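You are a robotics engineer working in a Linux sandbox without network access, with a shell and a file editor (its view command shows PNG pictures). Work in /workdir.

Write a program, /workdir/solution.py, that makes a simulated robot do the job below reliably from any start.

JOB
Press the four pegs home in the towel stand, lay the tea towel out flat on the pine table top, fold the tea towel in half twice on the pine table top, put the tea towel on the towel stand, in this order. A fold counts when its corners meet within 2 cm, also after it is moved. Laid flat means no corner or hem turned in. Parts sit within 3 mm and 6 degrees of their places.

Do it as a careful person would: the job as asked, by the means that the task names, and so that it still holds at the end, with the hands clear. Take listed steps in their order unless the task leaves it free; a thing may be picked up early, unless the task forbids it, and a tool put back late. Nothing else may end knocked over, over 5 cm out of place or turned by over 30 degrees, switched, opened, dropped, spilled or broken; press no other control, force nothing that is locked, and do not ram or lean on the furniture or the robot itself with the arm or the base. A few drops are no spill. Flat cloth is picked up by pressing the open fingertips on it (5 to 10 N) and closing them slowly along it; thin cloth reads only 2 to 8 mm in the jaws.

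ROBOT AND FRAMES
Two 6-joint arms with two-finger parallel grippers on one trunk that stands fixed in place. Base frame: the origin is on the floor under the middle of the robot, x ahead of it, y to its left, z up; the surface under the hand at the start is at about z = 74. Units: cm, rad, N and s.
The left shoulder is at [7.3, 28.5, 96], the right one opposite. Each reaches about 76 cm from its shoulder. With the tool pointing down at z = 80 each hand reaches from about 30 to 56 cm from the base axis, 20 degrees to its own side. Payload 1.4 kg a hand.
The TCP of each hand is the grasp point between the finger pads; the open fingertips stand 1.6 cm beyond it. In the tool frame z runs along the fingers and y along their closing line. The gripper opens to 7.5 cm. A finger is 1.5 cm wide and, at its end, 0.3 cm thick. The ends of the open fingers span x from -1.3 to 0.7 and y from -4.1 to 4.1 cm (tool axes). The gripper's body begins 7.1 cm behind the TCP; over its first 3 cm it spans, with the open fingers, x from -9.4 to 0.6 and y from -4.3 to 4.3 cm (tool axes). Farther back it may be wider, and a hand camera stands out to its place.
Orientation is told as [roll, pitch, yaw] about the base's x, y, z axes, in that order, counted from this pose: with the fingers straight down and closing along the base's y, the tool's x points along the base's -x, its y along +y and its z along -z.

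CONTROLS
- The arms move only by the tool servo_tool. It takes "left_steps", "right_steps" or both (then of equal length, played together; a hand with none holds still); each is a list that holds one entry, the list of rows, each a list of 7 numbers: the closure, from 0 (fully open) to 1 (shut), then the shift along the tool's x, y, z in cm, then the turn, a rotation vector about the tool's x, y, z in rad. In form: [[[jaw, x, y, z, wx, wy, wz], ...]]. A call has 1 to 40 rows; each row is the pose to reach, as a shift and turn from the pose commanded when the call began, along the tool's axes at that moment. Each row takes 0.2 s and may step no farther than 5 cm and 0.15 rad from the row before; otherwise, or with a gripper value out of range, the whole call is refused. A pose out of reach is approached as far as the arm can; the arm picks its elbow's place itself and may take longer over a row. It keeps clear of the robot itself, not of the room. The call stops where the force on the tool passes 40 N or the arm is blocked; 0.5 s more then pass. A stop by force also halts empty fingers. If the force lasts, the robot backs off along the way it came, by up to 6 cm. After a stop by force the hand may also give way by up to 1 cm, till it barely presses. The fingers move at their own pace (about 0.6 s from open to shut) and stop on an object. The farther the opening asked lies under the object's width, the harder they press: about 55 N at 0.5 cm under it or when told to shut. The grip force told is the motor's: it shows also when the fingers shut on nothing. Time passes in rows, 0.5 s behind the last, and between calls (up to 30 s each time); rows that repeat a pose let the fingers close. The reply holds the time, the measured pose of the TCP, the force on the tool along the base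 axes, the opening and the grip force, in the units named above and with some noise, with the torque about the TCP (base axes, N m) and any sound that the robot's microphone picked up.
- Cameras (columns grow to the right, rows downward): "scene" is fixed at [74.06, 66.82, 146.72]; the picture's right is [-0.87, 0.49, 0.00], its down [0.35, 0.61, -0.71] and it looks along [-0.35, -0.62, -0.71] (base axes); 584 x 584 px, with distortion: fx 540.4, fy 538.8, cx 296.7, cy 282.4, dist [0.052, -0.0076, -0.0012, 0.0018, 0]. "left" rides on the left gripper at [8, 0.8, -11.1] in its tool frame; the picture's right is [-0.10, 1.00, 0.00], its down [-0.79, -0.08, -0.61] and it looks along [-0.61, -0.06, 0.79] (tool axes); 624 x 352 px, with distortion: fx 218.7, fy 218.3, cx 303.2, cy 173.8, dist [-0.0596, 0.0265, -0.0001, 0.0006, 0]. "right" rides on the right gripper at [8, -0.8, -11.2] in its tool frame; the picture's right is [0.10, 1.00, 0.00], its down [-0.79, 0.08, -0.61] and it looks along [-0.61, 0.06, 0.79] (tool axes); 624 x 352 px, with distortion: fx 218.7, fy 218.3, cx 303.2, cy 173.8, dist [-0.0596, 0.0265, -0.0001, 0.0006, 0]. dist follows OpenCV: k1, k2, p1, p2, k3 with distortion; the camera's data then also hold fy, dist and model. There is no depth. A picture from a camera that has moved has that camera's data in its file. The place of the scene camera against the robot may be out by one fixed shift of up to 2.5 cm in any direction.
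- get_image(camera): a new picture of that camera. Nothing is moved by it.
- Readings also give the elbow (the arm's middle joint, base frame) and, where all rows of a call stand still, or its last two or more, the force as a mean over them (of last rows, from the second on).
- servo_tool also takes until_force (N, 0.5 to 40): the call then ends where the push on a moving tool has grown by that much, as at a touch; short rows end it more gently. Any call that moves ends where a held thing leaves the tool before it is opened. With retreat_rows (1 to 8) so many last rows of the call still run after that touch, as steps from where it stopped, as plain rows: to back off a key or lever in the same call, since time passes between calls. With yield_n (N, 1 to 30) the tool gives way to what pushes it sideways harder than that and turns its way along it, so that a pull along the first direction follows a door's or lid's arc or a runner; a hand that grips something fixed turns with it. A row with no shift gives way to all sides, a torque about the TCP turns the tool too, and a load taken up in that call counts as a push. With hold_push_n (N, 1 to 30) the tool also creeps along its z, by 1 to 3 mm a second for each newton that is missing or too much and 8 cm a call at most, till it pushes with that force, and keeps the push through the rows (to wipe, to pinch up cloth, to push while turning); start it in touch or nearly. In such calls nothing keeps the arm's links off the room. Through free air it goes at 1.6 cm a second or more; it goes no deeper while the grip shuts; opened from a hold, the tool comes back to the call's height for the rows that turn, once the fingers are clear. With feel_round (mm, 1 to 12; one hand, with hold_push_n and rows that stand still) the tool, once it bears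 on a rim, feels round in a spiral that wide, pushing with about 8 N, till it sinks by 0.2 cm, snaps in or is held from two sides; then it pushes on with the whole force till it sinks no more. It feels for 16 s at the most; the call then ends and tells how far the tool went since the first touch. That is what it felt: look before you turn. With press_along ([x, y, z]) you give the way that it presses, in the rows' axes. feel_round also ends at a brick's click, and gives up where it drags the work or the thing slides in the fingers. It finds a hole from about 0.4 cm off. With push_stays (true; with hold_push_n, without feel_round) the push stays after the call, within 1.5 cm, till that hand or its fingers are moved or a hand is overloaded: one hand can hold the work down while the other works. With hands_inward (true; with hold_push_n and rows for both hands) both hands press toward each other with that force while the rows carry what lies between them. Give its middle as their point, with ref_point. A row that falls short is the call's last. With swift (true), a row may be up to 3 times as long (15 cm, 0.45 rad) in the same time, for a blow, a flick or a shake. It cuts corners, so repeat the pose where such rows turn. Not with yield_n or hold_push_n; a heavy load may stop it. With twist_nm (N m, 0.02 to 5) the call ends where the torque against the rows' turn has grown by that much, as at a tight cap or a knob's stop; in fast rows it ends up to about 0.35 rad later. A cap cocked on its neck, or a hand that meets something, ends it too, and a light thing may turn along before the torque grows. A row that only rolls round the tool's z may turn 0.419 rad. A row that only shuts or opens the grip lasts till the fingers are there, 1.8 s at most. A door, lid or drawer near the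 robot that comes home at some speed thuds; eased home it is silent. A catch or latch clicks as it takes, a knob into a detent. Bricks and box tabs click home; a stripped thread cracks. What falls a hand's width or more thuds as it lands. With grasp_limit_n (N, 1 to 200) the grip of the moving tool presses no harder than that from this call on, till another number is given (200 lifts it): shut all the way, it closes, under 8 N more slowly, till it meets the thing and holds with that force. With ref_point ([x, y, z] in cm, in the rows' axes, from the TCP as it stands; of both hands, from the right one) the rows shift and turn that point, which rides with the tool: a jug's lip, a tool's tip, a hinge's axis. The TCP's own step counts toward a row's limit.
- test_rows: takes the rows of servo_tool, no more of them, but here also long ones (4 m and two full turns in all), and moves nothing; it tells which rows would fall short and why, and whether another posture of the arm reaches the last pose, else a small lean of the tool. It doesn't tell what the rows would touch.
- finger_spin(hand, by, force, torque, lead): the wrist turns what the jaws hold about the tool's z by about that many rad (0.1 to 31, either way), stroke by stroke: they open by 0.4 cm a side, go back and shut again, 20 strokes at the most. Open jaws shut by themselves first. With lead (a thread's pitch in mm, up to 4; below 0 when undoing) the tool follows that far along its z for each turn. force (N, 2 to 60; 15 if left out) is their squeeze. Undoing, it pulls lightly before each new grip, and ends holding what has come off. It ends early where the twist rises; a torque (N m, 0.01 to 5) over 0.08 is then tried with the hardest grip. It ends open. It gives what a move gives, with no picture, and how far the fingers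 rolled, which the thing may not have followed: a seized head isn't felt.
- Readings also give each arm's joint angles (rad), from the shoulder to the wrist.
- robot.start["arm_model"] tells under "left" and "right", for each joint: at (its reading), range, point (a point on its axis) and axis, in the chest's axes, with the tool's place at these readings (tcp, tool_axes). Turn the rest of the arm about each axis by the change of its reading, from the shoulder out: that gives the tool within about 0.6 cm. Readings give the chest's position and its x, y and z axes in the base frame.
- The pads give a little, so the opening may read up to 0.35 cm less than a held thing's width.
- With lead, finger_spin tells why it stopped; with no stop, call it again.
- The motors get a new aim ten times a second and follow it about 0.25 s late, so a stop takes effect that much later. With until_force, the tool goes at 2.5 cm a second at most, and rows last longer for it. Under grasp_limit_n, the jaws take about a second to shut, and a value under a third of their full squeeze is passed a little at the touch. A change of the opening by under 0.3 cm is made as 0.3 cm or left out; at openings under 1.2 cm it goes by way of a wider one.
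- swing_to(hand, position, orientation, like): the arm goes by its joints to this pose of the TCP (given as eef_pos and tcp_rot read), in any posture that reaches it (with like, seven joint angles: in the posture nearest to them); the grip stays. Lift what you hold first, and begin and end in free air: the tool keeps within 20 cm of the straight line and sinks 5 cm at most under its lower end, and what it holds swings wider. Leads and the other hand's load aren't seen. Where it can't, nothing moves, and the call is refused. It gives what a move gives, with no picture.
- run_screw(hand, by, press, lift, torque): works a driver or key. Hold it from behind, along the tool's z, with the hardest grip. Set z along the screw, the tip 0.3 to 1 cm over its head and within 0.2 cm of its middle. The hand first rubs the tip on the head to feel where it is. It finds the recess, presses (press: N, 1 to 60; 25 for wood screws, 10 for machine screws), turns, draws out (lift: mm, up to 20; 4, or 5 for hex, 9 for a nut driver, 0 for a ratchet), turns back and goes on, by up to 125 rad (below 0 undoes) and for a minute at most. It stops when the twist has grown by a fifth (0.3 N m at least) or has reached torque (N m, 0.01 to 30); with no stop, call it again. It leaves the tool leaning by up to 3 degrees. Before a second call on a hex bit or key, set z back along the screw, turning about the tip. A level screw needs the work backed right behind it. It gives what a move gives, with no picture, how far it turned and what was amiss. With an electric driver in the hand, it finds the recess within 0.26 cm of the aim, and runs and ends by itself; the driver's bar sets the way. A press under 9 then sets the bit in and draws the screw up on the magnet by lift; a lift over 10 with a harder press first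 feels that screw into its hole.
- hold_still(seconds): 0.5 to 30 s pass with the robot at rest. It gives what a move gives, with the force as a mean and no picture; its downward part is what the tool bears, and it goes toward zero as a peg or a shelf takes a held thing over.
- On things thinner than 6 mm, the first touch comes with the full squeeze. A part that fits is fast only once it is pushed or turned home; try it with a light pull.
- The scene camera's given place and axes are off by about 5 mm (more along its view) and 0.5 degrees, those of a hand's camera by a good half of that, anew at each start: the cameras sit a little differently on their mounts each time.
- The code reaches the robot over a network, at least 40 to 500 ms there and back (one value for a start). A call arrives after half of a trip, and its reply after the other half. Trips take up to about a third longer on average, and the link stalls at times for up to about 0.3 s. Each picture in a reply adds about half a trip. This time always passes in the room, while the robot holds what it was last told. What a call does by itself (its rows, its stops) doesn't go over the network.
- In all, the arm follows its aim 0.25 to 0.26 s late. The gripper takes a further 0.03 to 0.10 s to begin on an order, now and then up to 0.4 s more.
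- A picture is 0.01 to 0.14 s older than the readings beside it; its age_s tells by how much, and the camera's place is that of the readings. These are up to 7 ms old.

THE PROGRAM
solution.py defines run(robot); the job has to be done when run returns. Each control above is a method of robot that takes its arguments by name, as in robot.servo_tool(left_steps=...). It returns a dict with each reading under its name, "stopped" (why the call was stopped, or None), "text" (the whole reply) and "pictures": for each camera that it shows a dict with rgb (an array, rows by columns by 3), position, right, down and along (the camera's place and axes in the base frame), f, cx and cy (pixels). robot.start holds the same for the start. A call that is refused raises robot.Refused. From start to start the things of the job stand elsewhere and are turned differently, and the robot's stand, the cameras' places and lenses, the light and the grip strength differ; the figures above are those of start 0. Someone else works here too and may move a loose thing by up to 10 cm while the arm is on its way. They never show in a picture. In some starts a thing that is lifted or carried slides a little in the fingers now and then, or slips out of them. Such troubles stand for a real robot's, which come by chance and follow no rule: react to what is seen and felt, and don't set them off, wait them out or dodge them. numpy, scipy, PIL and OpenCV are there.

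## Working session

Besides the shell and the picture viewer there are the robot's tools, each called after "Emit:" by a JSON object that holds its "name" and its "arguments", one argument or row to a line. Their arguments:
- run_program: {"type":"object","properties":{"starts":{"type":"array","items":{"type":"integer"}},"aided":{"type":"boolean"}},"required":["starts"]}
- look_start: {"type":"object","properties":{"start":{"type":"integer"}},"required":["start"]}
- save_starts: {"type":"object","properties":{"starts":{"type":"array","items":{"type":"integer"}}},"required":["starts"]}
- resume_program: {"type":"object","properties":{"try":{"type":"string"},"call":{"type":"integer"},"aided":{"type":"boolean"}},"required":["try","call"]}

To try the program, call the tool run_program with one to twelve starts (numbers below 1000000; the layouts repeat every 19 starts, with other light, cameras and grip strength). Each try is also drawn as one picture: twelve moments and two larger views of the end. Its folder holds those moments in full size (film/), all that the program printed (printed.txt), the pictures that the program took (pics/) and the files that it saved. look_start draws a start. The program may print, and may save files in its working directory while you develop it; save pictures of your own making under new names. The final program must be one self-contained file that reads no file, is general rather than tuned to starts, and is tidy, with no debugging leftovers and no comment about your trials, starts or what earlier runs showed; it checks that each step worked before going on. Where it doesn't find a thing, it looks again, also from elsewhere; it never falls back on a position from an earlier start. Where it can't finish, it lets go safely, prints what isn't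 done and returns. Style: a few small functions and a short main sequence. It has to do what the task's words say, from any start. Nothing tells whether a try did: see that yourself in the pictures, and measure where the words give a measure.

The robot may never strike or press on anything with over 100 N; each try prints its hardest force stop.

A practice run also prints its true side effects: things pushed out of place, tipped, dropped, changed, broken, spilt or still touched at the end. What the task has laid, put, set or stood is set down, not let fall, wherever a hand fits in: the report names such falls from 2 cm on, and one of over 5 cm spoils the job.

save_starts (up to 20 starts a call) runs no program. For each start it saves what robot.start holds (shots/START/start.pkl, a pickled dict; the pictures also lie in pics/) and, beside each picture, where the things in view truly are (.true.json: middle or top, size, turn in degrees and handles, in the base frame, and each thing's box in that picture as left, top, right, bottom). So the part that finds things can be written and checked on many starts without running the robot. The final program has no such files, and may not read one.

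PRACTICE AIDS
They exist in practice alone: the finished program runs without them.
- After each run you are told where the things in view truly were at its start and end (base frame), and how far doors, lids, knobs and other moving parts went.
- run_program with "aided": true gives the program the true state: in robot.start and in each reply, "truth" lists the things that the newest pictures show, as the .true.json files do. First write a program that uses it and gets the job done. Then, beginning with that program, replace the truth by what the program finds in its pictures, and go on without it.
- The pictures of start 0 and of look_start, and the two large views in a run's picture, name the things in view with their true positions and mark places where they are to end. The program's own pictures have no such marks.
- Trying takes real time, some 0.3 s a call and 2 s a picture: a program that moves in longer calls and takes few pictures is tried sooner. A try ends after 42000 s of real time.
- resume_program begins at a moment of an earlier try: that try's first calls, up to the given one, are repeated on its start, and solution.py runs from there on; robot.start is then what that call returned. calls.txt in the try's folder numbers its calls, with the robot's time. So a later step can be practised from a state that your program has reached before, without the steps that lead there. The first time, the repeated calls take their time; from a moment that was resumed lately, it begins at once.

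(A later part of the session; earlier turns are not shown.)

```bash
cd /workdir && cat src/p1_base.py src/p2_view.py src/p3_find.py
```

```text
"""Pegs into the towel stand, tea towel laid flat, folded twice and put on the stand."""
import copy
import itertools
from functools import partial

import cv2
import numpy as np
from scipy.optimize import least_squares
from scipy.spatial.transform import Rotation

TABLE = 74.0
BOARD = TABLE + 1.7
BOARD_HALF, HOLE_HALF, HOLE_RADIUS = 14.0, 12.25, 0.92
PEG_LENGTH, PEG_RADIUS = 6.0, 0.9
UP = np.array([0.0, 0.0, 1.0])
DOWN = np.diag([-1.0, 1.0, -1.0])
RANDOM = np.random.default_rng(0)


class Trouble(Exception):
    """A step could not be done."""


# ---------------------------------------------------------------- geometry

def rot(vector):
    return Rotation.from_rotvec(np.array(vector, float)).as_matrix()


def rotvec(matrix):
    return Rotation.from_matrix(matrix).as_rotvec()


def norm(vector):
    return np.linalg.norm(vector, axis=-1)


def unit(vector):
    return vector / (norm(vector)[..., None] + 1e-9)


def at(point, z):
    return np.array([point[0], point[1], z], float)


def way(degrees):
    """The level direction with this heading."""
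    angle = np.radians(degrees)
    return np.stack([np.cos(angle), np.sin(angle), 0 * angle], -1)


def heading(vector):
    return np.degrees(np.arctan2(vector[1], vector[0]))


def motion(pivot, vector):
    """The turn by a rotation vector about pivot, as a 4 x 4 matrix."""
    matrix = np.eye(4)
    matrix[:3, :3] = rot(vector)
    matrix[:3, 3] = pivot - matrix[:3, :3] @ pivot
    return matrix


def moved(matrix, point, axes):
    return matrix[:3, :3] @ point + matrix[:3, 3], matrix[:3, :3] @ axes


def lean(towards, degrees):
    """The turn that swings downward fingers towards a heading."""
    return rot(way(towards - 90.0) * np.radians(degrees))


def hand(facing):
    """Fingers straight down, the hand's camera looking towards this heading."""
    return rot(UP * np.radians(facing)) @ DOWN


# ---------------------------------------------------------------- pictures

class View:
    """A picture with the place of its camera."""

    def __init__(self, picture):
        self.rgb = picture["rgb"].astype(np.float32)
        self.eye = np.array(picture["position"], float)
        self.axes = np.array([picture[k] for k in ("right", "down", "along")], float)
        self.focal, self.middle = np.array([picture["f"], picture["fy"]]), np.array([picture["cx"], picture["cy"]])
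        self.dist = picture["dist"]
        self.hidden = np.zeros(self.rgb.shape[:2], np.uint8)

    def corrected(self, error, shift=0.0):
        view, (eye, axes) = copy.copy(self), moved(error, self.eye, self.axes.T)
        view.eye, view.axes = eye + shift, axes.T
        return view

    def project(self, points):
        local = (np.asarray(points) - self.eye) @ self.axes.T
        depth = np.maximum(local[..., 2], 1e-3)
        x, y = np.clip(local[..., 0] / depth, -3, 3), np.clip(local[..., 1] / depth, -3, 3)
        k1, k2, p1, p2, k3 = self.dist
        r2 = np.minimum(x * x + y * y, 3.5)
        gain = 1 + r2 * (k1 + r2 * (k2 + r2 * k3))
        u = x * gain + 2 * p1 * x * y + p2 * (r2 + 2 * x * x)
        v = y * gain + 2 * p2 * x * y + p1 * (r2 + 2 * y * y)
        return np.stack([u, v], -1) * self.focal + self.middle

    def slide(self, points, z):
        """The points moved along their lines of sight to the height z."""
        rays = np.asarray(points) - self.eye
        return self.eye + rays * (z - self.eye[2]) / rays[..., 2:]

    def hide(self, points, margin=7):
        """Marks the convex hull of the points as not to be looked at."""
        hull = cv2.convexHull(np.round(self.project(points)).astype(np.int32))
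        cv2.fillConvexPoly(self.hidden, hull, 1)
        cv2.polylines(self.hidden, [hull], True, 1, margin)

    def tones(self, blur):
        """The blurred colours over the brightness around them; not a number where hidden."""
        around = cv2.blur(cv2.blur(self.rgb.mean(2), (31, 31)), (31, 31)) + 20
        tones = cv2.GaussianBlur(self.rgb, (0, 0), blur) / around[..., None]
        tones[self.hidden > 0] = np.nan
        return tones


def sample(image, pixels):
    pixels = pixels.astype(np.float32)
    return cv2.remap(image, pixels[..., 0], pixels[..., 1], cv2.INTER_LINEAR, borderValue=(np.nan,) * 4)


def edge_merit(view, outlines, merit, blur):
    """How well each point of each convex outline lies on an edge; merit judges the tones inside and outside."""
    pixels, tones = view.project(outlines), view.tones(blur)
    outward = unit(np.gradient(pixels, axis=1)[..., ::-1] * [1, -1])
    sense = np.sign(((pixels - pixels.mean(1, keepdims=True)) * outward).sum((1, 2)))
    outward *= 1.4 * blur * sense[:, None, None]
    return np.nan_to_num(merit(sample(tones, pixels - outward), sample(tones, pixels + outward)))


def fit(view, outline, merit, guess, spread, blur=2.0, count=3000):
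    """Searches guess +- spread for the values whose outline lies best on edges. Gives them and their merit."""
    guess, spread = np.array(guess, float), np.array(spread, float)
    tries = guess + spread * RANDOM.uniform(-1, 1, (count, len(guess)))
    for width in np.geomspace(blur, 0.8, 9):
        merits = edge_merit(view, outline(tries), merit, width).mean(1)
        best = tries[np.argsort(-merits)[:24]]
        pick = RANDOM.integers(0, len(best), (3, 600))
        tries = best[pick[0] // 2] + 0.6 * (best[pick[1]] - best[pick[2]])
        tries += 0.008 * width * spread * RANDOM.normal(size=tries.shape)
        tries = np.clip(np.r_[best, tries], guess - spread, guess + spread)
    note(view, outline(best[:1])[0], merits.max(), best[0])
    return best[0], merits.max()


def black_inside(inside, outside):
    return np.tanh(np.maximum(0.8 - inside.sum(-1) / (outside.sum(-1) + 1e-3), 0) / 0.3)


def browner_inside(inside, outside):
    return np.tanh((outside - inside) @ [-0.1, 0.6, 0.5] / 0.2)


def any_edge(inside, outside):
    return np.tanh(norm(outside - inside) / 0.4)


def note(*a):
    pass


# ---------------------------------------------------------------- finding the stand and the pegs

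def square(stand, half, z):
    """The corners of a square about the middle of a stand, which is given as x, y and heading."""
    return at(stand, z) + half * np.sqrt(2) * way(stand[2] + 45 + 90 * np.arange(4.0))


def on_board(values, points):
    """Points given about the middle of a board's top, for each row of values: x, y, z, heading and two tilts."""
    axes = Rotation.from_euler("zxy", values[:, 3:], degrees=True).as_matrix()
    return values[:, None, :3] + points @ axes.swapaxes(1, 2)


def fit_board(view, tilt):
    """The place of the stand's board as a view shows it, seemingly tilted by up to tilt; or None."""
    out = way(np.repeat(90 * np.arange(4.0), 14))
    rim = BOARD_HALF * out + np.tile(np.linspace(-1, 1, 14), 4)[:, None] * (BOARD_HALF - 0.7) * np.cross(UP, out)

    def outline(v):
        top = on_board(v, rim)
        facing = ((view.eye - top) * (on_board(v, rim + out) - top)).sum(-1) > 0
        return top - (BOARD - TABLE) * facing[..., None] * UP

    found, _ = fit(view, outline, browner_inside, [54, 32, BOARD, 0, 0, 0], [17, 24, 0, 47, 0, 0], blur=6, count=9000)
    for blur in (4, 2):
        found, merit = fit(view, outline, browner_inside, found, [2.5, 2.5, 3, 5, tilt, tilt], blur)
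    return found if merit > 0.4 else None


def find_stand(view):
    """The stand's x, y and heading, or None."""
    found = fit_board(view, 0)
    return None if found is None else np.r_[view.slide(found[:3], BOARD)[:2], found[3]]


def find_hole(view, guess, spread, least=0.45):
    """The middle of a hole near guess and at its height, or None."""
    rim = guess + HOLE_RADIUS * way(np.arange(0, 360, 10.0))
    shift, merit = fit(view, lambda v: rim + v[:, None], black_inside, [0, 0, 0], [spread, spread, 0], blur=1.5)
    return guess + shift if merit > least else None


def peg_outline(eye, middles, axes):
    """Outlines of pegs with these middles and directions."""
    axes = np.broadcast_to(unit(axes), middles.shape)
    side = PEG_RADIUS * unit(np.cross(axes, eye - middles))
    near, half = np.cross(side, axes), PEG_LENGTH / 2 - 0.05
    level = ((eye - middles) * axes).sum(1)[:, None]
    angles = np.linspace(0.25, np.pi - 0.25, 9)[:, None, None]
    run = np.linspace(0.4 - half, half - 0.4, 11)[:, None, None]
    parts = []
    for end in (1, -1):
        bulge = end * np.sign(level + end * half) * near
        parts += [end * (side * np.cos(angles) - half * axes) + bulge * np.sin(angles), end * (run * axes - side)]
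    return middles[:, None] + np.concatenate(parts).swapaxes(0, 1)


def peg_edge(inside, outside):
    """An edge with bare wood inside it."""
    red, green, blue = np.moveaxis(inside / (inside.sum(-1, keepdims=True) + 0.1), -1, 0)
    return any_edge(inside, outside) * np.clip((red - blue) / 0.06, 0, 1) * np.clip((0.2 - red + green) / 0.05, 0, 1)


def find_standing_peg(view, foot, spread, count=3000, least=0.2):
    """The foot of an upright peg within spread of foot and at its height, or None."""
    def outline(v):
        return peg_outline(view.eye, v, UP)

    rise = PEG_LENGTH / 2 * UP
    middle, _ = fit(view, outline, peg_edge, foot + rise, at(spread * np.ones(2), 0), count=count)
    middle, merit = fit(view, outline, peg_edge, middle, [0.6, 0.6, 0.6], blur=1.2, count=1000)
    return at(middle, foot[2]) if merit > least else None


def find_foot(view, foot):
    """Where the foot of the upright peg in the fingers shows, near the given place; that place if it doesn't."""
    rim = np.roll(peg_outline(view.eye, (foot + PEG_LENGTH / 2 * UP)[None], UP)[0], 2, axis=0)[:13]
    shift, merit = fit(view, lambda v: rim + v[:, None], any_edge, [0, 0, 0], [0.7, 0.7, 0], blur=1.5, count=1000)
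    return foot + shift if merit > 0.2 else foot


def find_miss(view, foot, hole):
    """The way from a peg's foot on the board to the hole under it, by the black crescent beside the foot."""
    away = unit(at(foot - view.eye, 0))
    axes, patch = np.array([away, np.cross(UP, away)]), np.float32([[3, 3], [3, -3], [-3, -3], [-3, 3]])
    corners = view.project(foot + patch @ axes).astype(np.float32)
    grid = np.stack(np.meshgrid(*map(np.arange, corners.min(0).round(), corners.max(0))), -1).astype(np.float32)
    u, v = np.moveaxis(cv2.perspectiveTransform(grid, cv2.getPerspectiveTransform(corners, patch)), -1, 0).astype(float)
    guess, distance = axes @ (hole - foot), away @ (foot - view.eye)
    used = ((np.hypot(u - guess[0], v - guess[1]) < 1.45) | (np.hypot(u, v) < 1.3)) & (u < 0.7)
    grey = sample(view.rgb.mean(2), grid)[used]
    grey, shade = grey / np.median(grey), np.exp(-(v / 0.7) ** 2)

    def drawn(edge, blur):
        return cv2.GaussianBlur(np.clip(0.5 - edge / (np.hypot(*np.gradient(edge)) + 1e-6), 0, 1), (0, 0), blur)

    def misfit(x):
        du, dv = u - x[0], v - x[1]
        peg_rim = np.hypot(np.minimum(du, 0), dv) - PEG_RADIUS * (1 + np.maximum(du, 0) / distance)
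        peg = drawn(peg_rim, x[4])
        board = 1 - drawn(np.minimum(peg_rim, np.hypot(du - x[2], dv - x[3]) - HOLE_RADIUS), x[4])
        tones = [peg * k for k in (1, v, v * v, shade)] + [board * k for k in (1, u, v, v * v, shade, u * shade)]
        tones, rest = np.stack(tones, -1)[used], grey - 0.13 * (1 - board - peg)[used]
        return np.r_[tones @ np.linalg.lstsq(tones, rest, rcond=None)[0] - rest, 2 * x[:2], 2 * (x[4] - 0.8)]

    bounds = [-1, -1, -3, -3, 0.4], [1, 1, 3, 3, 1.5]
    best = min((least_squares(misfit, [0, 0, *np.clip(start, -2, 2), 0.8], bounds=bounds, loss="soft_l1", f_scale=0.1,
                              x_scale=0.1, max_nfev=25) for start in (guess, [-0.3, 0.3], [-0.3, -0.3])),
               key=lambda result: result.cost)
    chamfer = 0.17 * min(distance / (view.eye - foot)[2], 1.6)
    log('   fit', best.x, best.cost)
    return (best.x[2:4] + [chamfer, 0]) @ axes
```

```bash
cd /workdir && cat src/p5_arm.py src/p6_cell.py src/p7_pegs.py src/p9_main.py
```

```text
# ---------------------------------------------------------------- the arms

FINGER = 1.6
STIFFNESS = 1900.0, 7800.0, 7800.0


class Arm:
    """One arm. A pose is a pair of the TCP's place and the tool's axes, corrected for the wrist's measured twist."""

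    def __init__(self, robot, side):
        self.robot, self.side, self.state = robot, side, robot.start
        self.root = at(robot.start["arm_model"][side]["point"][0], robot.start["chest position"][2])
        self.twist, self.jaw = np.zeros(3), float(self.width() < 7)
        self.command, self.sounds = self.reading(), ""

    def width(self):
        return self.state[self.side + "_gripper_width"]

    def reading(self):
        turn = Rotation.from_euler("xyz", self.state[self.side + "_tcp_rot"]).as_matrix() @ DOWN
        return np.array(self.state[self.side + "_eef_pos"], float), turn

    def joints(self, point, turn):
        """For a pose: the places of shoulder, wrist and hub, and the axes of the two joints between the last two."""
        hub = point - 16.55 * turn[:, 2] - 4.4 * turn[:, 0]
        out = unit(at(hub - self.root, 0))
        across = np.cross(UP, out)
        down = unit(turn[:, 2] - across * (turn[:, 2] @ across))
        return self.root + 2 * out, hub - 7.4 * down, hub, across, np.cross(across, down)

    def reaches(self, point, turn, margin=1.5):
        point, turn = self.as_read(point, turn)
        shoulder, wrist, hub, across, back = self.joints(point, turn)
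        span, out = min(norm(wrist - shoulder), 51.5), np.cross(across, UP)
        forearm = np.arctan2((wrist - shoulder)[2], (wrist - shoulder) @ out) - np.arccos((span - 62 / span) / 50.4)
        pitch = np.arctan2((hub - wrist) @ out, (wrist - hub)[2])
        return span < 51.45 - margin and forearm - pitch < 0.17 and back @ turn[:, 0] > np.cos(2.0)

    def error(self, point, turn, twist):
        """What takes a pose as read to the true one if the wrist's joints are off by twist.

        The readings are right in place, though not in angle, for fingers that point straight down ahead."""
        def bend(point, turn):
            _, wrist, hub, across, back = self.joints(point, turn)
            return motion(wrist, twist[1] * across) @ motion(hub, twist[0] * back + twist[2] * turn[:, 2])

        ahead, error = self.root + [35, 0, -15], bend(point, turn)
        error[:3, 3] += ahead - moved(bend(ahead, DOWN), ahead, DOWN)[0]
        return error

    def as_true(self, point, turn):
        return moved(self.error(point, turn, self.twist), point, turn)

    def as_read(self, point, turn):
        pose = point, turn
        for _ in range(2):
            pose = moved(np.linalg.inv(self.error(*pose, self.twist)), point, turn)
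        return pose

    def pose(self):
        return self.as_true(*self.reading())

    def goal(self):
        return self.as_true(*self.command)

    def outward(self, point, tilt):
        """The pose at point whose fingers lean away from the shoulder by tilt."""
        facing = heading(np.asarray(point) - self.root)
        return np.array(point, float), lean(facing, tilt) @ hand(facing)

    def least_tilt(self, point, least=5):
        return next((t for t in range(least, 60, 2) if self.reaches(*self.outward(point, t))), 60)

    def pressing(self, point, turn, force):
        """The pose to command so that the soft joints press straight down with force at this pose."""
        shoulder, wrist = self.joints(point, turn)[:2]
        pose = point, turn
        for pivot, stiffness in zip((wrist, self.state[self.side + "_elbow"], shoulder), STIFFNESS):
            pose = moved(motion(pivot, np.cross(point - pivot, -force * UP) / stiffness), *pose)
        return pose

    def rows(self, poses, jaw):
        origin, axes = self.command
        poses = [self.as_read(*pose) for pose in poses]
        self.command = poses[-1]
        self.jaw = self.jaw if jaw is None else jaw
        return [[[self.jaw, *(axes.T @ (point - origin)), *rotvec(axes.T @ turn)] for point, turn in poses]]

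    def move(self, *poses, **options):
        move({self: poses}, **options)

    def grip(self, jaw):
        play({self: [self.goal()] * 2}, jaw)

    def shift(self, vector, **options):
        point, turn = self.goal()
        self.move((point + vector, turn), **options)

    def anchor(self):
        """In free air: makes the commanded pose known again."""
        point, turn = self.command = self.reading()
        angles = Rotation.from_matrix(turn @ DOWN).as_euler("xyz")
        self.state = self.robot.swing_to(hand=self.side, position=list(point), orientation=list(angles),
                                         like=self.state[self.side + "_joint angles"])

    def look(self):
        view = View(self.robot.get_image(camera=self.side)["pictures"][self.side])
        point, turn = self.reading()
        parts = [itertools.product((-9, -0.2), (-5.3, 5.3), (-7, -10))]
        for side in (-1, 1):
            inner = side * self.width() / 2
            parts.append([*itertools.product((-1.3, 0.8), (inner, inner + side * 0.4), [1.8]),
                          *itertools.product((-4, 0.8), (inner, inner + side * 2.6), [-6]),
                          *itertools.product((-9, 0.5), (inner - side * 2, inner + side * 2.6), [-7.5])])
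        for part in parts:
            view.hide(point + np.array(list(part)) @ turn.T)
        return view.corrected(self.error(point, turn, self.twist))


def play(paths, jaw=None, **options):
    """Runs one row for each pose of each arm's path."""
    for first in range(0, max(map(len, paths.values())), 40):
        steps = {arm.side + "_steps": arm.rows(path[first:first + 40], jaw) for arm, path in paths.items()}
        reply = next(iter(paths)).robot.servo_tool(**steps, **options)
        for arm in paths:
            arm.state = reply
            arm.sounds += reply.get("heard") or ""
        stopped = reply["stopped"] or next((key for key in reply if "out of reach" in key), None)
        if stopped:
            for arm in paths:
                arm.command = arm.reading()
            raise Trouble(stopped)


def between(first, last, share):
    return first[0] + share * (last[0] - first[0]), first[1] @ rot(share * rotvec(first[1].T @ last[1]))


def move(stations, jaw=None, step=4.0, rest=1):
    """Takes the arms together through their lists of poses, in straight lines."""
    paths = {arm: [arm.goal()] for arm in stations}
    for poses in zip(*stations.values()):
        legs = [(path[-1], pose) for path, pose in zip(paths.values(), poses)]
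        count = 1 + int(max(max(norm(b[0] - a[0]) / step, norm(rotvec(a[1].T @ b[1])) / 0.13) for a, b in legs))
        for path, leg in zip(paths.values(), legs):
            path += [between(*leg, (i + 1) / count) for i in range(count)]
    play({arm: path[1:] + path[-1:] * rest for arm, path in paths.items()}, jaw)


# ---------------------------------------------------------------- the workplace

class Cell:
    """Both arms, the scene camera and what is known of the stand."""

    def __init__(self, robot):
        self.robot, self.left, self.right = robot, Arm(robot, "left"), Arm(robot, "right")
        self.scene_error, self.stand = (np.eye(4), np.zeros(3)), None

    def scene(self):
        return View(self.robot.get_image(camera="scene")["pictures"]["scene"]).corrected(*self.scene_error)

    def park(self, *arms, jaw=None):
        move({arm: [arm.outward(at([29, 0.85 * arm.root[1]], 99), 10)] for arm in arms}, jaw)

    def stand_views(self):
        yield self.scene()
        for place, tilt in (([30, 26, 104], 20), ([36, 42, 106], 25), ([38, 14, 102], 20)):
            self.left.move(self.left.outward(place, tilt))
            yield self.left.look()

    def locate_stand(self):
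        for view in self.stand_views():
            self.stand = find_stand(view)
            if self.stand is not None:
                return self.stand
        raise Trouble("the stand is not to be seen")


def sight_holes(view, tilt):
    board = fit_board(view, tilt)
    guesses = [] if board is None else on_board(board[None], square([0, 0, 0], HOLE_HALF, 0))[0]
    holes = [find_hole(view, guess, 1.6, least=0.25) for guess in guesses]
    return np.array([hole for hole in holes if hole is not None]).reshape(-1, 3)


def solve_mounts(stand, sightings):
    """Fits the stand, a twist for each of the three cameras and a shift for each picture to the holes seen."""
    def misses(values):
        holes = square(values[:3], HOLE_HALF, BOARD)
        twists, shifts = values[3:12].reshape(3, 3), values[12:].reshape(-1, 3)
        errors = [twists / [[0.008], [0.07], [0.07]]]
        for (camera, error, view, seen), shift in zip(sightings, shifts):
            nearest = holes[norm(seen[:, None] - square(stand, HOLE_HALF, BOARD)).argmin(1)]
            errors += [(view.corrected(error(twists[camera]), shift).project(nearest) - view.project(seen)) / 0.5,
                       shift / (0.3 if camera else 1.5)]
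        return np.concatenate([np.ravel(error) for error in errors])

    result = least_squares(misses, np.r_[stand, np.zeros(9 + 3 * len(sightings))], loss="soft_l1", x_scale="jac")
    log('shifts', result.x[15:])
    return result.x[:3], result.x[3:12].reshape(3, 3), result.x[12:15], result.cost


def calibrate(cell):
    """Measures from the stand's holes how the scene camera and the wrists truly sit."""
    left, right = cell.left, cell.right
    for veer in (0, -14, 14):
        cell.park(left, right, jaw=1.0)
        stand, sightings = cell.locate_stand(), []
        for arm, place, tilt in ((right, [35, stand[1] - 32, 100], 32), (right, [42, stand[1] - 29, 94], 42),
                                 (left, [30, stand[1] - 9, 101], 17), (left, [35, stand[1] + 10, 97], 20)):
            if arm is left:
                cell.park(right)
            facing = heading(at(stand, 0) - place) + veer
            arm.move((np.array(place), lean(facing, tilt) @ hand(facing)))
            view = arm.look()
            sightings.append((1 + (arm is right), partial(arm.error, *arm.reading()), view, sight_holes(view, 8)))
        cell.park(left)
        view = cell.scene()
        sightings.insert(0, (0, partial(motion, view.eye), view, sight_holes(view, 0)))
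        stand, twists, shift, cost = solve_mounts(stand, sightings)
        counts = [len(sighting[3]) for sighting in sightings]
        log("calibration", stand, np.degrees(twists), shift, cost, counts, truth('towel stand')[:1] and truth('towel stand')[0]['centre'])
        if cost < 45 and min(sum(counts[1:3]), sum(counts[3:])) >= 5:
            cell.stand, cell.scene_error = stand, (motion(view.eye, twists[0]), shift)
            left.twist, right.twist = twists[1:]
            return
    raise Trouble("the cameras could not be matched to the stand")


def log(*a):
    pass


# ---------------------------------------------------------------- the pegs

GRIP_HEIGHT = 4.0
TRAY_FLOOR = TABLE + 0.4
RELAY = np.array([40.0, -4.0, TABLE])


def holds_peg(arm):
    return 1.4 < arm.width() < 2.1


def over_peg(arm, foot, height, tilt):
    """The pose that puts the middle of the pads on the upright through foot, so high above it."""
    point, turn = arm.outward(foot + height * UP, tilt)
    return point + 0.6 * turn[:, 0], turn


def take_standing_peg(arm, foot, tilt):
    """Grips an upright peg. Gives where its foot is in the tool's axes."""
    for height, spread in ((11.5, 2.2), (8.0, 1.0)):
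        arm.move(over_peg(arm, foot, height, tilt), jaw=0.5)
        foot = find_standing_peg(arm.look(), foot, spread)
        if foot is None:
            raise Trouble("the peg is no longer where it was")
    arm.move(over_peg(arm, foot, GRIP_HEIGHT, tilt), step=2)
    arm.grip(1.0)
    point, turn = arm.pose()
    return (turn.T @ (foot - point)) * [1, 0, 1]


def carrying(arm, drop, foot, tilt):
    """The pose that brings the held peg's foot, at drop in the tool's axes, to this place."""
    if not holds_peg(arm):
        raise Trouble("the peg is not in the fingers")
    turn = arm.outward(foot, tilt)[1]
    return foot - turn @ drop, turn


def stand_peg(arm, drop, tilt):
    """Stands the held peg between the two hands."""
    arm.move(carrying(arm, drop, RELAY + 3 * UP, tilt))
    arm.look(); log("carried", arm.width(), pegs_near(arm))
    arm.move(carrying(arm, drop, RELAY - 0.7 * UP, tilt), step=1)
    arm.grip(0.5)
    arm.shift(8 * UP, step=2)


def peg_in_tray(arm):
    for place in ([41, -24], [41, -35], [45, -29], [42, -15]):
        arm.move(arm.outward(at(place, 92), -4), jaw=0.5)
        foot = find_standing_peg(arm.look(), at(place, TRAY_FLOOR), np.array([7.5, 10]), count=12000, least=0.62)
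        if foot is not None:
            return foot
    raise Trouble("no peg is to be seen")


def fetch_peg(cell):
    """The right hand brings a peg from the tray to the left one. Gives its foot."""
    right = cell.right
    foot = peg_in_tray(right)
    drop = take_standing_peg(right, foot, 5)
    right.shift(7 * UP, step=2)
    right.move((at(RELAY, right.goal()[0][2]), right.outward(RELAY, 5)[1]))
    stand_peg(right, drop, 5)
    foot = find_standing_peg(right.look(), RELAY, 2.0)
    cell.park(right)
    if foot is None:
        raise Trouble("the peg did not stay upright")
    return foot


def held_foot(arm, drop):
    point, turn = arm.pose()
    return point + turn @ drop


def touch_down(arm, point, turn):
    """Comes down on point always by the same way, so that friction and play in the joints leave the same error."""
    out, aside = unit(at(point - arm.root, 0)), turn[:, 1]
    arm.move((at(arm.goal()[0], point[2] + 2.4), turn), (point + 2.6 * UP - 1.5 * out + 1.3 * aside, turn),
             (point + 1.3 * UP, turn), (point + 0.6 * UP, turn), (point - 0.1 * UP, turn),
             arm.pressing(point - 0.3 * UP, turn, 3.0), step=1.6)


def press_home(arm, turn, level):
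    """Tries the peg with a light push and, if it sinks under level, presses until it snaps. Tells whether it is in."""
    start, arm.sounds = arm.pose()[0], ""
    for force in (13, 22, 31):
        arm.move(arm.pressing(start - 0.5 * UP, turn, force), step=2.5, rest=2)
        z = arm.pose()[0][2]
        arm.move(arm.pressing(at(start, level - 0.8), turn, 1.0), step=3)
        log("press", force, z - level, arm.pose()[0][2] - level)
        if "snap" in arm.sounds or arm.pose()[0][2] > level - 0.35:
            break
    return "snap" in arm.sounds or arm.pose()[0][2] < level - 0.35


def work_peg_in(arm, drop, hole, tilt):
    """Sets the held peg a little beyond the hole, sees the miss, and corrects it until the peg goes home."""
    point, turn = carrying(arm, drop, hole + 0.9 * unit(at(hole - arm.root, 0)), tilt)
    level, first, aims = 0, hole, []
    for _ in range(10):
        touch_down(arm, point, turn)
        foot, height = held_foot(arm, drop), arm.pose()[0][2]
        miss = find_miss(arm.look(), foot, at(hole, foot[2]))
        level, hole = max(level, height), foot + miss
        log("peck", miss, 'foot', foot - first, 'hole', hole - first, 'land', arm.pose()[0] - point, arm.width(), pegs_near(arm))
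        if not holds_peg(arm) or norm((hole - first)[:2]) > 1.3:
            break
        if (height < level - 0.15 or norm(miss) < 0.22) and press_home(arm, turn, level):
            return True
        aims.append(point + miss)
        point = np.mean(aims[-3:], axis=0)
    return False


def insert_peg(cell, foot, hole):
    arm = cell.left
    tilt = arm.least_tilt(hole + (GRIP_HEIGHT + 2.5) * UP, 10)
    drop = take_standing_peg(arm, foot, tilt)
    arm.shift(4 * UP, step=2)
    point, turn = arm.pose()
    drop = turn.T @ (find_foot(arm.look(), held_foot(arm, drop)) - point)
    log("held", drop, tilt, pegs_near(arm))
    out = unit(at(hole - arm.root, 0))
    above = carrying(arm, drop, hole + 5.5 * UP - (tilt - 10) / 12 * out, tilt)
    arm.move((at(arm.goal()[0], above[0][2]), arm.goal()[1]), above)
    hole = find_hole(arm.look(), hole, 2.5)
    if hole is not None:
        arm.move(carrying(arm, drop, hole + 2.5 * UP, tilt))
        hole = find_hole(arm.look(), hole, 1.2)
    if hole is None or not work_peg_in(arm, drop, hole, tilt):
        arm.move((at(arm.goal()[0], above[0][2]), arm.goal()[1]), carrying(arm, drop, RELAY + 7 * UP, tilt))
        stand_peg(arm, drop, tilt)
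        raise Trouble("the peg did not go into its hole")
    log('home', held_foot(arm, drop) - hole)
    arm.grip(0.5)
    arm.move((arm.goal()[0] + 3 * UP - out, above[1]), above, step=2)
    arm.look(); log('DONE', pegs_near(arm))
    cell.park(arm)


def press_pegs(cell):
    for k in np.argsort(-norm(square(cell.stand, HOLE_HALF, BOARD) - cell.left.root)):
        foot = fetch_peg(cell)
        cell.locate_stand(); log('stand', cell.stand)
        insert_peg(cell, foot, square(cell.stand, HOLE_HALF, BOARD)[k])


def run(robot):
    cell = Cell(robot)
    calibrate(cell)
    press_pegs(cell)
```

```bash
cd /workdir && cat dev/debug.py dev/dv.py dev/sh.py dev/stack.py dev/xlib.py dev/x1.py dev/x3.py; ls runs/019_start0 | head -20; ls runs/019_start0/film; cat runs/019_start0/printed.txt | tail -30
```

```text
# ---- dev wrapper
import pickle, time, traceback
np.set_printoptions(precision=2, suppress=True, linewidth=200)
DBG = dict(n=0, clock=0, truth=None, fits=[], views=[], calls=0)
LOG = open('log.txt', 'w')
def truth(name):
    return [t for t in DBG['truth'] or [] if t['name'] == name and 'centre' in t]
def log(*a):
    print(f"{DBG['clock']:6.1f} c{DBG['calls']} p{DBG['n']}", *[round(float(x), 2) if isinstance(x, (float, np.floating)) else (x.round(2).tolist() if isinstance(x, np.ndarray) else x) for x in a], file=LOG, flush=True)
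def note(view, outline, merit, x):
    DBG['fits'].append((DBG['n'], view.project(outline), float(merit), np.array(x)))
class Spy:
    def __init__(s, robot): s.r = robot; s.start = robot.start; s.Refused = robot.Refused; DBG['truth'] = robot.start.get('truth')
    def __getattr__(s, name):
        def f(**kw):
            r = getattr(s.r, name)(**kw); DBG['clock'] = r.get('clock', DBG['clock']); DBG['calls'] += 1
            if name == 'get_image': DBG['truth'] = r.get('truth')
            if r.get('heard') or r.get('stopped'): log('  !!', name, r.get('heard'), r.get('stopped'))
            for k in r:
                if 'out of reach' in k: log('  !!', k, r[k])
            return r
        return f
def _spy_view(f):
    def g(self, *a, **k):
        v = f(self, *a, **k); DBG['n'] += 1
        d = dict(v.__dict__); d['rgb'] = v.rgb.astype(np.uint8); d['truth'] = DBG['truth']; d['clock'] = DBG['clock']
        if isinstance(self, Arm): d['pose'] = self.pose(); d['width'] = self.width(); d['q'] = self.state[self.side + '_joint angles']; d['read'] = self.reading()
        pickle.dump(d, open(f"v{DBG['n']:03d}_{getattr(self, 'side', 'scene')}.pkl", 'wb'))
        return v
    return g
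Arm.look = _spy_view(Arm.look); Cell.scene = _spy_view(Cell.scene)
_run = run
def run(robot):
    t = time.time()
    try:
        (experiment if 'experiment' in globals() else _run)(Spy(robot))
    except Exception:
        log(traceback.format_exc()); print(traceback.format_exc().splitlines()[-1][:150])
    pickle.dump(DBG['fits'], open('fits.pk', 'wb')); print('real s', int(time.time() - t))
def pegs_near(arm):
    P = truth('pine peg')
    if not P: return ''
    p, R = arm.pose(); t = min(P, key=lambda t: norm(t['centre'] - p)); c = np.array(t['centre']); S = truth('towel stand'); d = ''
    if S:
        H = square([*S[0]['centre'][:2], S[0]['yaw']], HOLE_HALF, BOARD); d = H[norm(H - c).argmin()] - c; d = d[:2].round(2).tolist() if norm(d[:2]) < 3 else ''
    return f"[true {t['centre']} tilt {t['tilt']} inhand {(R.T @ (c - p)).round(1).tolist()} tohole {d}]"
import sys,glob,pickle,time
for f in sorted(glob.glob('/workdir/src/p*.py')): exec(compile(open(f).read(),f,'exec'))
np.set_printoptions(precision=2,suppress=True,linewidth=200)
def tile(view,outs,label='',size=200,pad=25):
    uv=np.concatenate([view.project(o) for o in outs]); c=(uv.min(0)+uv.max(0))/2; r=max((uv.max(0)-uv.min(0)).max()/2+pad,20); k=size/(2*r)
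    M=np.array([[k,0,size/2-k*c[0]],[0,k,size/2-k*c[1]]]); im=cv2.warpAffine(view.rgb.astype(np.uint8),M,(size,size),flags=cv2.INTER_CUBIC)
    for p in uv: cv2.circle(im,tuple(np.round((M@np.r_[p,1])*16).astype(int).tolist()),12,(0,255,0),-1,cv2.LINE_AA,4)
    cv2.putText(im,label,(3,13),0,0.42,(0,90,255),1,cv2.LINE_AA); return im
def show(T,n=6,name='a'):
    T=list(T)
    while len(T)%n: T.append(T[0]*0)
    cv2.imwrite(f'/workdir/view/{name}.png',np.vstack([np.hstack(T[i:i+n]) for i in range(0,len(T),n)])[...,::-1])
import json
def shot(s):
    d=pickle.load(open(f'/workdir/shots/{s}/start.pkl','rb')); t=json.load(open(f'/workdir/shots/{s}/pics/000_scene.true.json'))['things']; return d,t
LAST={}
def note(v,o,m,x): LAST.update(v=v,o=o,m=m,x=x)
def rundir(r): return sorted(glob.glob('/workdir/runs/'+r+'*'))[-1] if '_' not in r else '/workdir/runs/'+r
def saved(r,n):
    f=glob.glob(f'{rundir(r)}/v{n:03d}_*.pkl')[0]; v=View.__new__(View); v.__dict__.update(pickle.load(open(f,'rb'))); v.rgb=v.rgb.astype(np.float32); v.name=f.split('/')[-1][1:-4]; return v
def tile2(v,uvs,label,size,box=None,pad=20):
    uv=np.concatenate(uvs) if uvs else np.zeros((0,2))
    if box is None: c=(uv.min(0)+uv.max(0))/2; r=max((uv.max(0)-uv.min(0)).max()/2+pad,20)
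    else: c=np.array(box[:2]); r=box[2]
    k=size/(2*r); M=np.array([[k,0,size/2-k*c[0]],[0,k,size/2-k*c[1]]]); im=cv2.warpAffine(v.rgb.astype(np.uint8),M,(size,size),flags=cv2.INTER_CUBIC)
    for p in uv: cv2.circle(im,tuple(np.round((M@np.r_[p,1])*16).astype(int).tolist()),10,(0,255,0),-1,cv2.LINE_AA,4)
    cv2.putText(im,label,(3,13),0,0.42,(0,90,255),1,cv2.LINE_AA); return im
# sh.py RUN n,n,a-b [size] [fit|hand|full|table] [cols]
exec(open('/workdir/dev/dv.py').read())
r=sys.argv[1]; ns=[]
for p in sys.argv[2].split(','): a=list(map(int,p.split('-'))); ns+=range(a[0],a[-1]+1)
size=int(sys.argv[3]) if len(sys.argv)>3 else 200; mode=sys.argv[4] if len(sys.argv)>4 else 'fit'
try: F=pickle.load(open(rundir(r)+'/fits.pk','rb'))
except Exception: F=[]
T=[]
for n in ns:
    v=saved(r,n); f=[x for x in F if x[0]==n]; lab=v.name[:5]+' '+' '.join('%.2f'%x[2] for x in f[-2:]); uv=[x[1] for x in f[-4:]]
    if 'scene' in v.name:
        P=v.project(np.array([[x,y,z] for x in (32,82) for y in ((-44,8) if mode!='full' else (-44,55)) for z in (74,84)],float)); P=np.clip(P,0,584); box=(*((P.min(0)+P.max(0))/2),(P.max(0)-P.min(0)).max()/2)
    else: box=(303,176,312) if mode=='full' else (303,150,150) if mode=='table' else (310,130,80)
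    T.append(tile2(v,uv[-1:] if mode=='fit' else uv,lab,size,None if mode=='fit' and f else box))
show(T,int(sys.argv[5]) if len(sys.argv)>5 else min(len(T),1200//size))
import cv2,numpy as np,sys,subprocess,shlex
ims=[]
for a in sys.argv[1:]:
    subprocess.run(['python3','/workdir/dev/sh.py']+shlex.split(a)); ims.append(cv2.imread('/workdir/view/a.png'))
W=max(i.shape[1] for i in ims); cv2.imwrite('/workdir/view/a.png',np.vstack([np.pad(i,((0,0),(0,W-i.shape[1]),(0,0))) for i in ims]))
import numpy as np, pickle, time, os, sys, cv2
from scipy.spatial.transform import Rotation as Rot
np.set_printoptions(precision=2,suppress=True,linewidth=200)
DOWN = np.diag([-1.0, 1.0, -1.0])
def rot(v): return Rot.from_rotvec(np.asarray(v,float)).as_matrix()
def vec(R): return Rot.from_matrix(R).as_rotvec()
def aim(head,tilt,spin=0):
    return rot([0,0,np.radians(head)])@rot([0,-np.radians(tilt),0])@DOWN@rot([0,0,np.radians(spin)])
BASE={'left':np.array([6,30.]),'right':np.array([6,-30.])}
def radial(h,p):
    d=np.array(p[:2])-BASE[h]; return np.degrees(np.arctan2(d[1],d[0]))
def posture(h,p,R):
    w=np.asarray(p,float)-16.55*R[:,2]-4.4*R[:,0]
    d=w[:2]-BASE[h]; u=np.r_[d/np.linalg.norm(d),0]; n=np.array([-u[1],u[0],0])
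    z=R[:,2]-n*(R[:,2]@n); z/=np.linalg.norm(z)
    e=w-7.4*z-np.r_[BASE[h],96]-2*u
    x=np.cross(n,z)
    return 51.45-np.linalg.norm(e), np.arctan2(-x@R[:,1],x@R[:,0])
class X:
    verbose=False
    def __init__(s,robot,E):
        s.robot=robot; s.r=dict(robot.start); s.E={h:np.radians(E[h]) for h in E}; s.n=0
        s.cmd={h:s.read(h) for h in BASE}; s.jaw={h:0. if s.r[h+'_gripper_width']>7 else 1. for h in BASE}; s.t0=time.time()
        s.log=[]
    def read(s,h): return np.array(s.r[h+'_eef_pos']),Rot.from_euler('xyz',s.r[h+'_tcp_rot']).as_matrix()@DOWN
    def err(s,h,p,R): return rot(rot([0,0,-posture(h,p,R)[1]])@s.E[h])
    def true(s,h):
        p,R=s.read(h); return p,R@s.err(h,p,R)
    def tip(s,h):
        p,R=s.true(h); return p+1.6*R[:,2]
    def call(s,paths,quiet=False,**kw):
        "paths: hand -> list of (tip,R,jaw), true frame"
        n=max(len(v) for v in paths.values())
        for a in range(0,n,40):
            args={}; last={}
            for h,v in paths.items():
                v=(v+[v[-1]]*(n-len(v)))[a:a+40]; p0,R0=s.cmd[h]; rows=[]
                for tip,R,j in v:
                    p=np.asarray(tip,float)-1.6*R[:,2]; Rr=R@s.err(h,p,R).T
                    rows.append([float(j),*(R0.T@(p-p0)),*vec(R0.T@Rr)])
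                args[h+'_steps']=[rows]; last[h]=(p,Rr); s.jaw[h]=float(j)
            t=time.time(); r=s.robot.servo_tool(**args,**kw); s.r.update(r)
            extra={k:v for k,v in r.items() if k not in s.robot.start and 'joints allow' not in k and 'mean force' not in k}
            for h in paths:
                s.cmd[h]=last[h]; s.log.append((h,last[h],{k:v for k,v in r.items() if k not in('text','pictures','truth')})); pickle.dump((s.robot.start.get('arm_model'),s.log),open('log.pk','wb'))
                e=s.read(h)[0]-last[h][0]
                if r['stopped'] or 'hold_push_n' in kw or 'until_force' in kw: s.cmd[h]=s.read(h)
                if not quiet: print(f"{r['clock']:6.1f} {h[0]} tip",s.tip(h),'err',e,np.degrees(vec(last[h][1].T@s.read(h)[1])).round(1),'F',np.array(r.get(h+'_mean force',r[h+'_wrist_force'])),'w',r[h+'_gripper_width'],r[h+'_finger_force'],r['stopped'] or '',extra or '',f'[{time.time()-t:.0f}s]')
            if r['stopped']: break
        return r
    def now(s,h):
        p,Rr=s.cmd[h]; R=Rr@s.err(h,p,Rr); return p+1.6*R[:,2],R
    def go(s,step=3,hold=1,jaw=None,kw={},**t):
        "t: hand -> (tip,R) or list of them"
        t={h:(v if isinstance(v,list) else [v]) for h,v in t.items()}
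        cur={h:s.now(h) for h in t}; paths={h:[] for h in t}
        for i in range(max(len(v) for v in t.values())):
            nx={h:(np.array(v[min(i,len(v)-1)][0],float),v[min(i,len(v)-1)][1]) for h,v in t.items()}
            n=max(max(int(np.linalg.norm(nx[h][0]-cur[h][0])/step)+1,int(np.linalg.norm(vec(cur[h][1].T@nx[h][1]))/0.12)+1) for h in t)
            for h in t:
                (p0,R0),(p,R)=cur[h],nx[h]
                m=posture(h,p-1.6*R[:,2],R)
                if m[0]<0.3 or abs(m[1])>2: print('  !! reach',h,p,m)
                paths[h]+=[(p0+(p-p0)*k/n,R0@rot(vec(R0.T@R)*k/n),s.jaw[h] if jaw is None else jaw) for k in range(1,n+1)]
            cur=nx
        return s.call({h:v+[v[-1]]*hold for h,v in paths.items()},**kw)
    def grip(s,hands,jaws,**kw):
        return s.call({h:[(*s.now(h),j) for j in jaws] for h in hands},**kw)
    def snap(s,name,cams=('scene',)):
        for c in cams:
            g=s.robot.get_image(camera=c); p=g['pictures'][c]
            pickle.dump(dict(pic=p,r={k:v for k,v in s.r.items() if k!='pictures'},truth=g.get('truth')),open(f'{s.n:02d}_{name}_{c}.pkl','wb'))
            if c==cams[0]:
                T=[t for t in g.get('truth',[]) if t['name']=='tea towel']; s.truth=g.get('truth')
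                if T: s.towel=T[0]
                if T and s.verbose: print("   SNAP",s.n,name,{k:v for k,v in T[0].items() if k not in("name","box","corners")})
        s.n+=1
UP=np.array([0,0,1.])
def lean(a): return rot([0,-np.radians(a),0])
def reachy(h,tip,f,rng,margin=1.5):
    for t in rng:
        R=f(t); m=posture(h,np.array(tip)-1.6*R[:,2],R)
        if m[0]>margin and abs(m[1])<1.95: return R
    print('  no reach',h,tip,m); return R
E4=dict(left=[1.8,-0.8,-2.95],right=[-0.9,-0.95,-2.15])
def pinch(x,T,j0=0.55):
    x.go(**{h:(np.array(p)+3*UP,R) for h,(p,R) in T.items()},jaw=j0)
    x.go(**{h:(np.array(p)-1.2*UP,R) for h,(p,R) in T.items()},step=1.5,hold=1)
    x.snap('press',tuple(T))
    x.grip(T,[(j0*2+1)/3,(j0+2)/3,1,1])
    x.go(**{h:(np.array(p)+5*UP,R) for h,(p,R) in T.items()},step=2)
    x.snap('lift',tuple(T))
def run(robot):
    x=X(robot,E4)
    L=aim(-75,35); R=aim(90,5)
    a=np.array([45.2,-17.0,74.]); b=np.array([47.2,-39.4,74.])
    x.go(left=([42,-8,90],L),right=(b+14*UP,R),jaw=0.55)
    pinch(x,dict(left=(a,L),right=(b,R)))
    def both(X_,z,l,w=31.5,yc=-19): return dict(left=(np.array([X_,yc+w/2,z]),lean(l)@aim(-90,25)),right=(np.array([X_,yc-w/2,z]),lean(l)@aim(90,15)))
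    x.go(**both(48,92,20,27,-23),step=2.5)
    x.go(**both(46,115,55),step=2.5,hold=4)
    x.snap('hang',('scene','left','right'))
    P=[(55,115,65),(65,114,78),(68,112,82),(68,105,70),(66,98,55),(62,92,42),(58,87,32),(54,83,22),(51,80,14),(48,78,8),(45,76,4),(44.5,75,4),(44.5,75,4)]
    x.call({h:[(*both(*p)[h],1) for p in P] for h in BASE},swift=True)
    x.snap('laid',('scene','left','right'))
    x.grip(BASE,[0.6,0.6])
    x.go(**both(42,88,5,w=36),step=2)
    x.snap('off',('scene',))
def run(robot):
    x=X(robot,E4)
    def both(X_,z,l,w=31.5,yc=-19): return dict(left=(np.array([X_,yc+w/2,z]),lean(l)@aim(-90,25)),right=(np.array([X_,yc-w/2,z]),lean(l)@aim(90,15)))
    def show(r,t):
        T=[q for q in r['truth'] if q['name']=='tea towel'][0]; c=np.array(T['own_corners'])
        print('  t %.2f'%t,'top',c[:2].mean(0)[[0,2]],'bottom',c[2][[0,2]],c[3][[0,2]],'mid',T['centre'][0],T['centre'][2])
    for P in ([(55,115,65),(65,115,78)],[(42,115,60),(54,115,72),(66,115,84)]):
        x.go(**both(45 if len(P)==2 else 30,115,55),step=2.5,hold=6,kw=dict(quiet=True))
        t0=x.r['clock']
        r=x.call({h:[(*both(*p)[h],1) for p in P] for h in BASE},swift=True); show(r,r['clock']-t0)
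        for i in range(5):
            g=robot.get_image(camera='left'); show(g,-1)
calls.txt
film
film.png
fits.pk
log.txt
pics
printed.txt
solution.py
v001_scene.pkl
v002_right.pkl
v003_right.pkl
v004_left.pkl
v005_left.pkl
v006_scene.pkl
v007_right.pkl
v008_right.pkl
v009_right.pkl
v010_right.pkl
v011_right.pkl
v012_scene.pkl
00_0s.png
01_15s.png
02_35s.png
03_49s.png
04_66s.png
05_91s.png
06_103s.png
07_132s.png
08_158s.png
09_181s.png
10_217s.png
11_247s.png
real s 305
```

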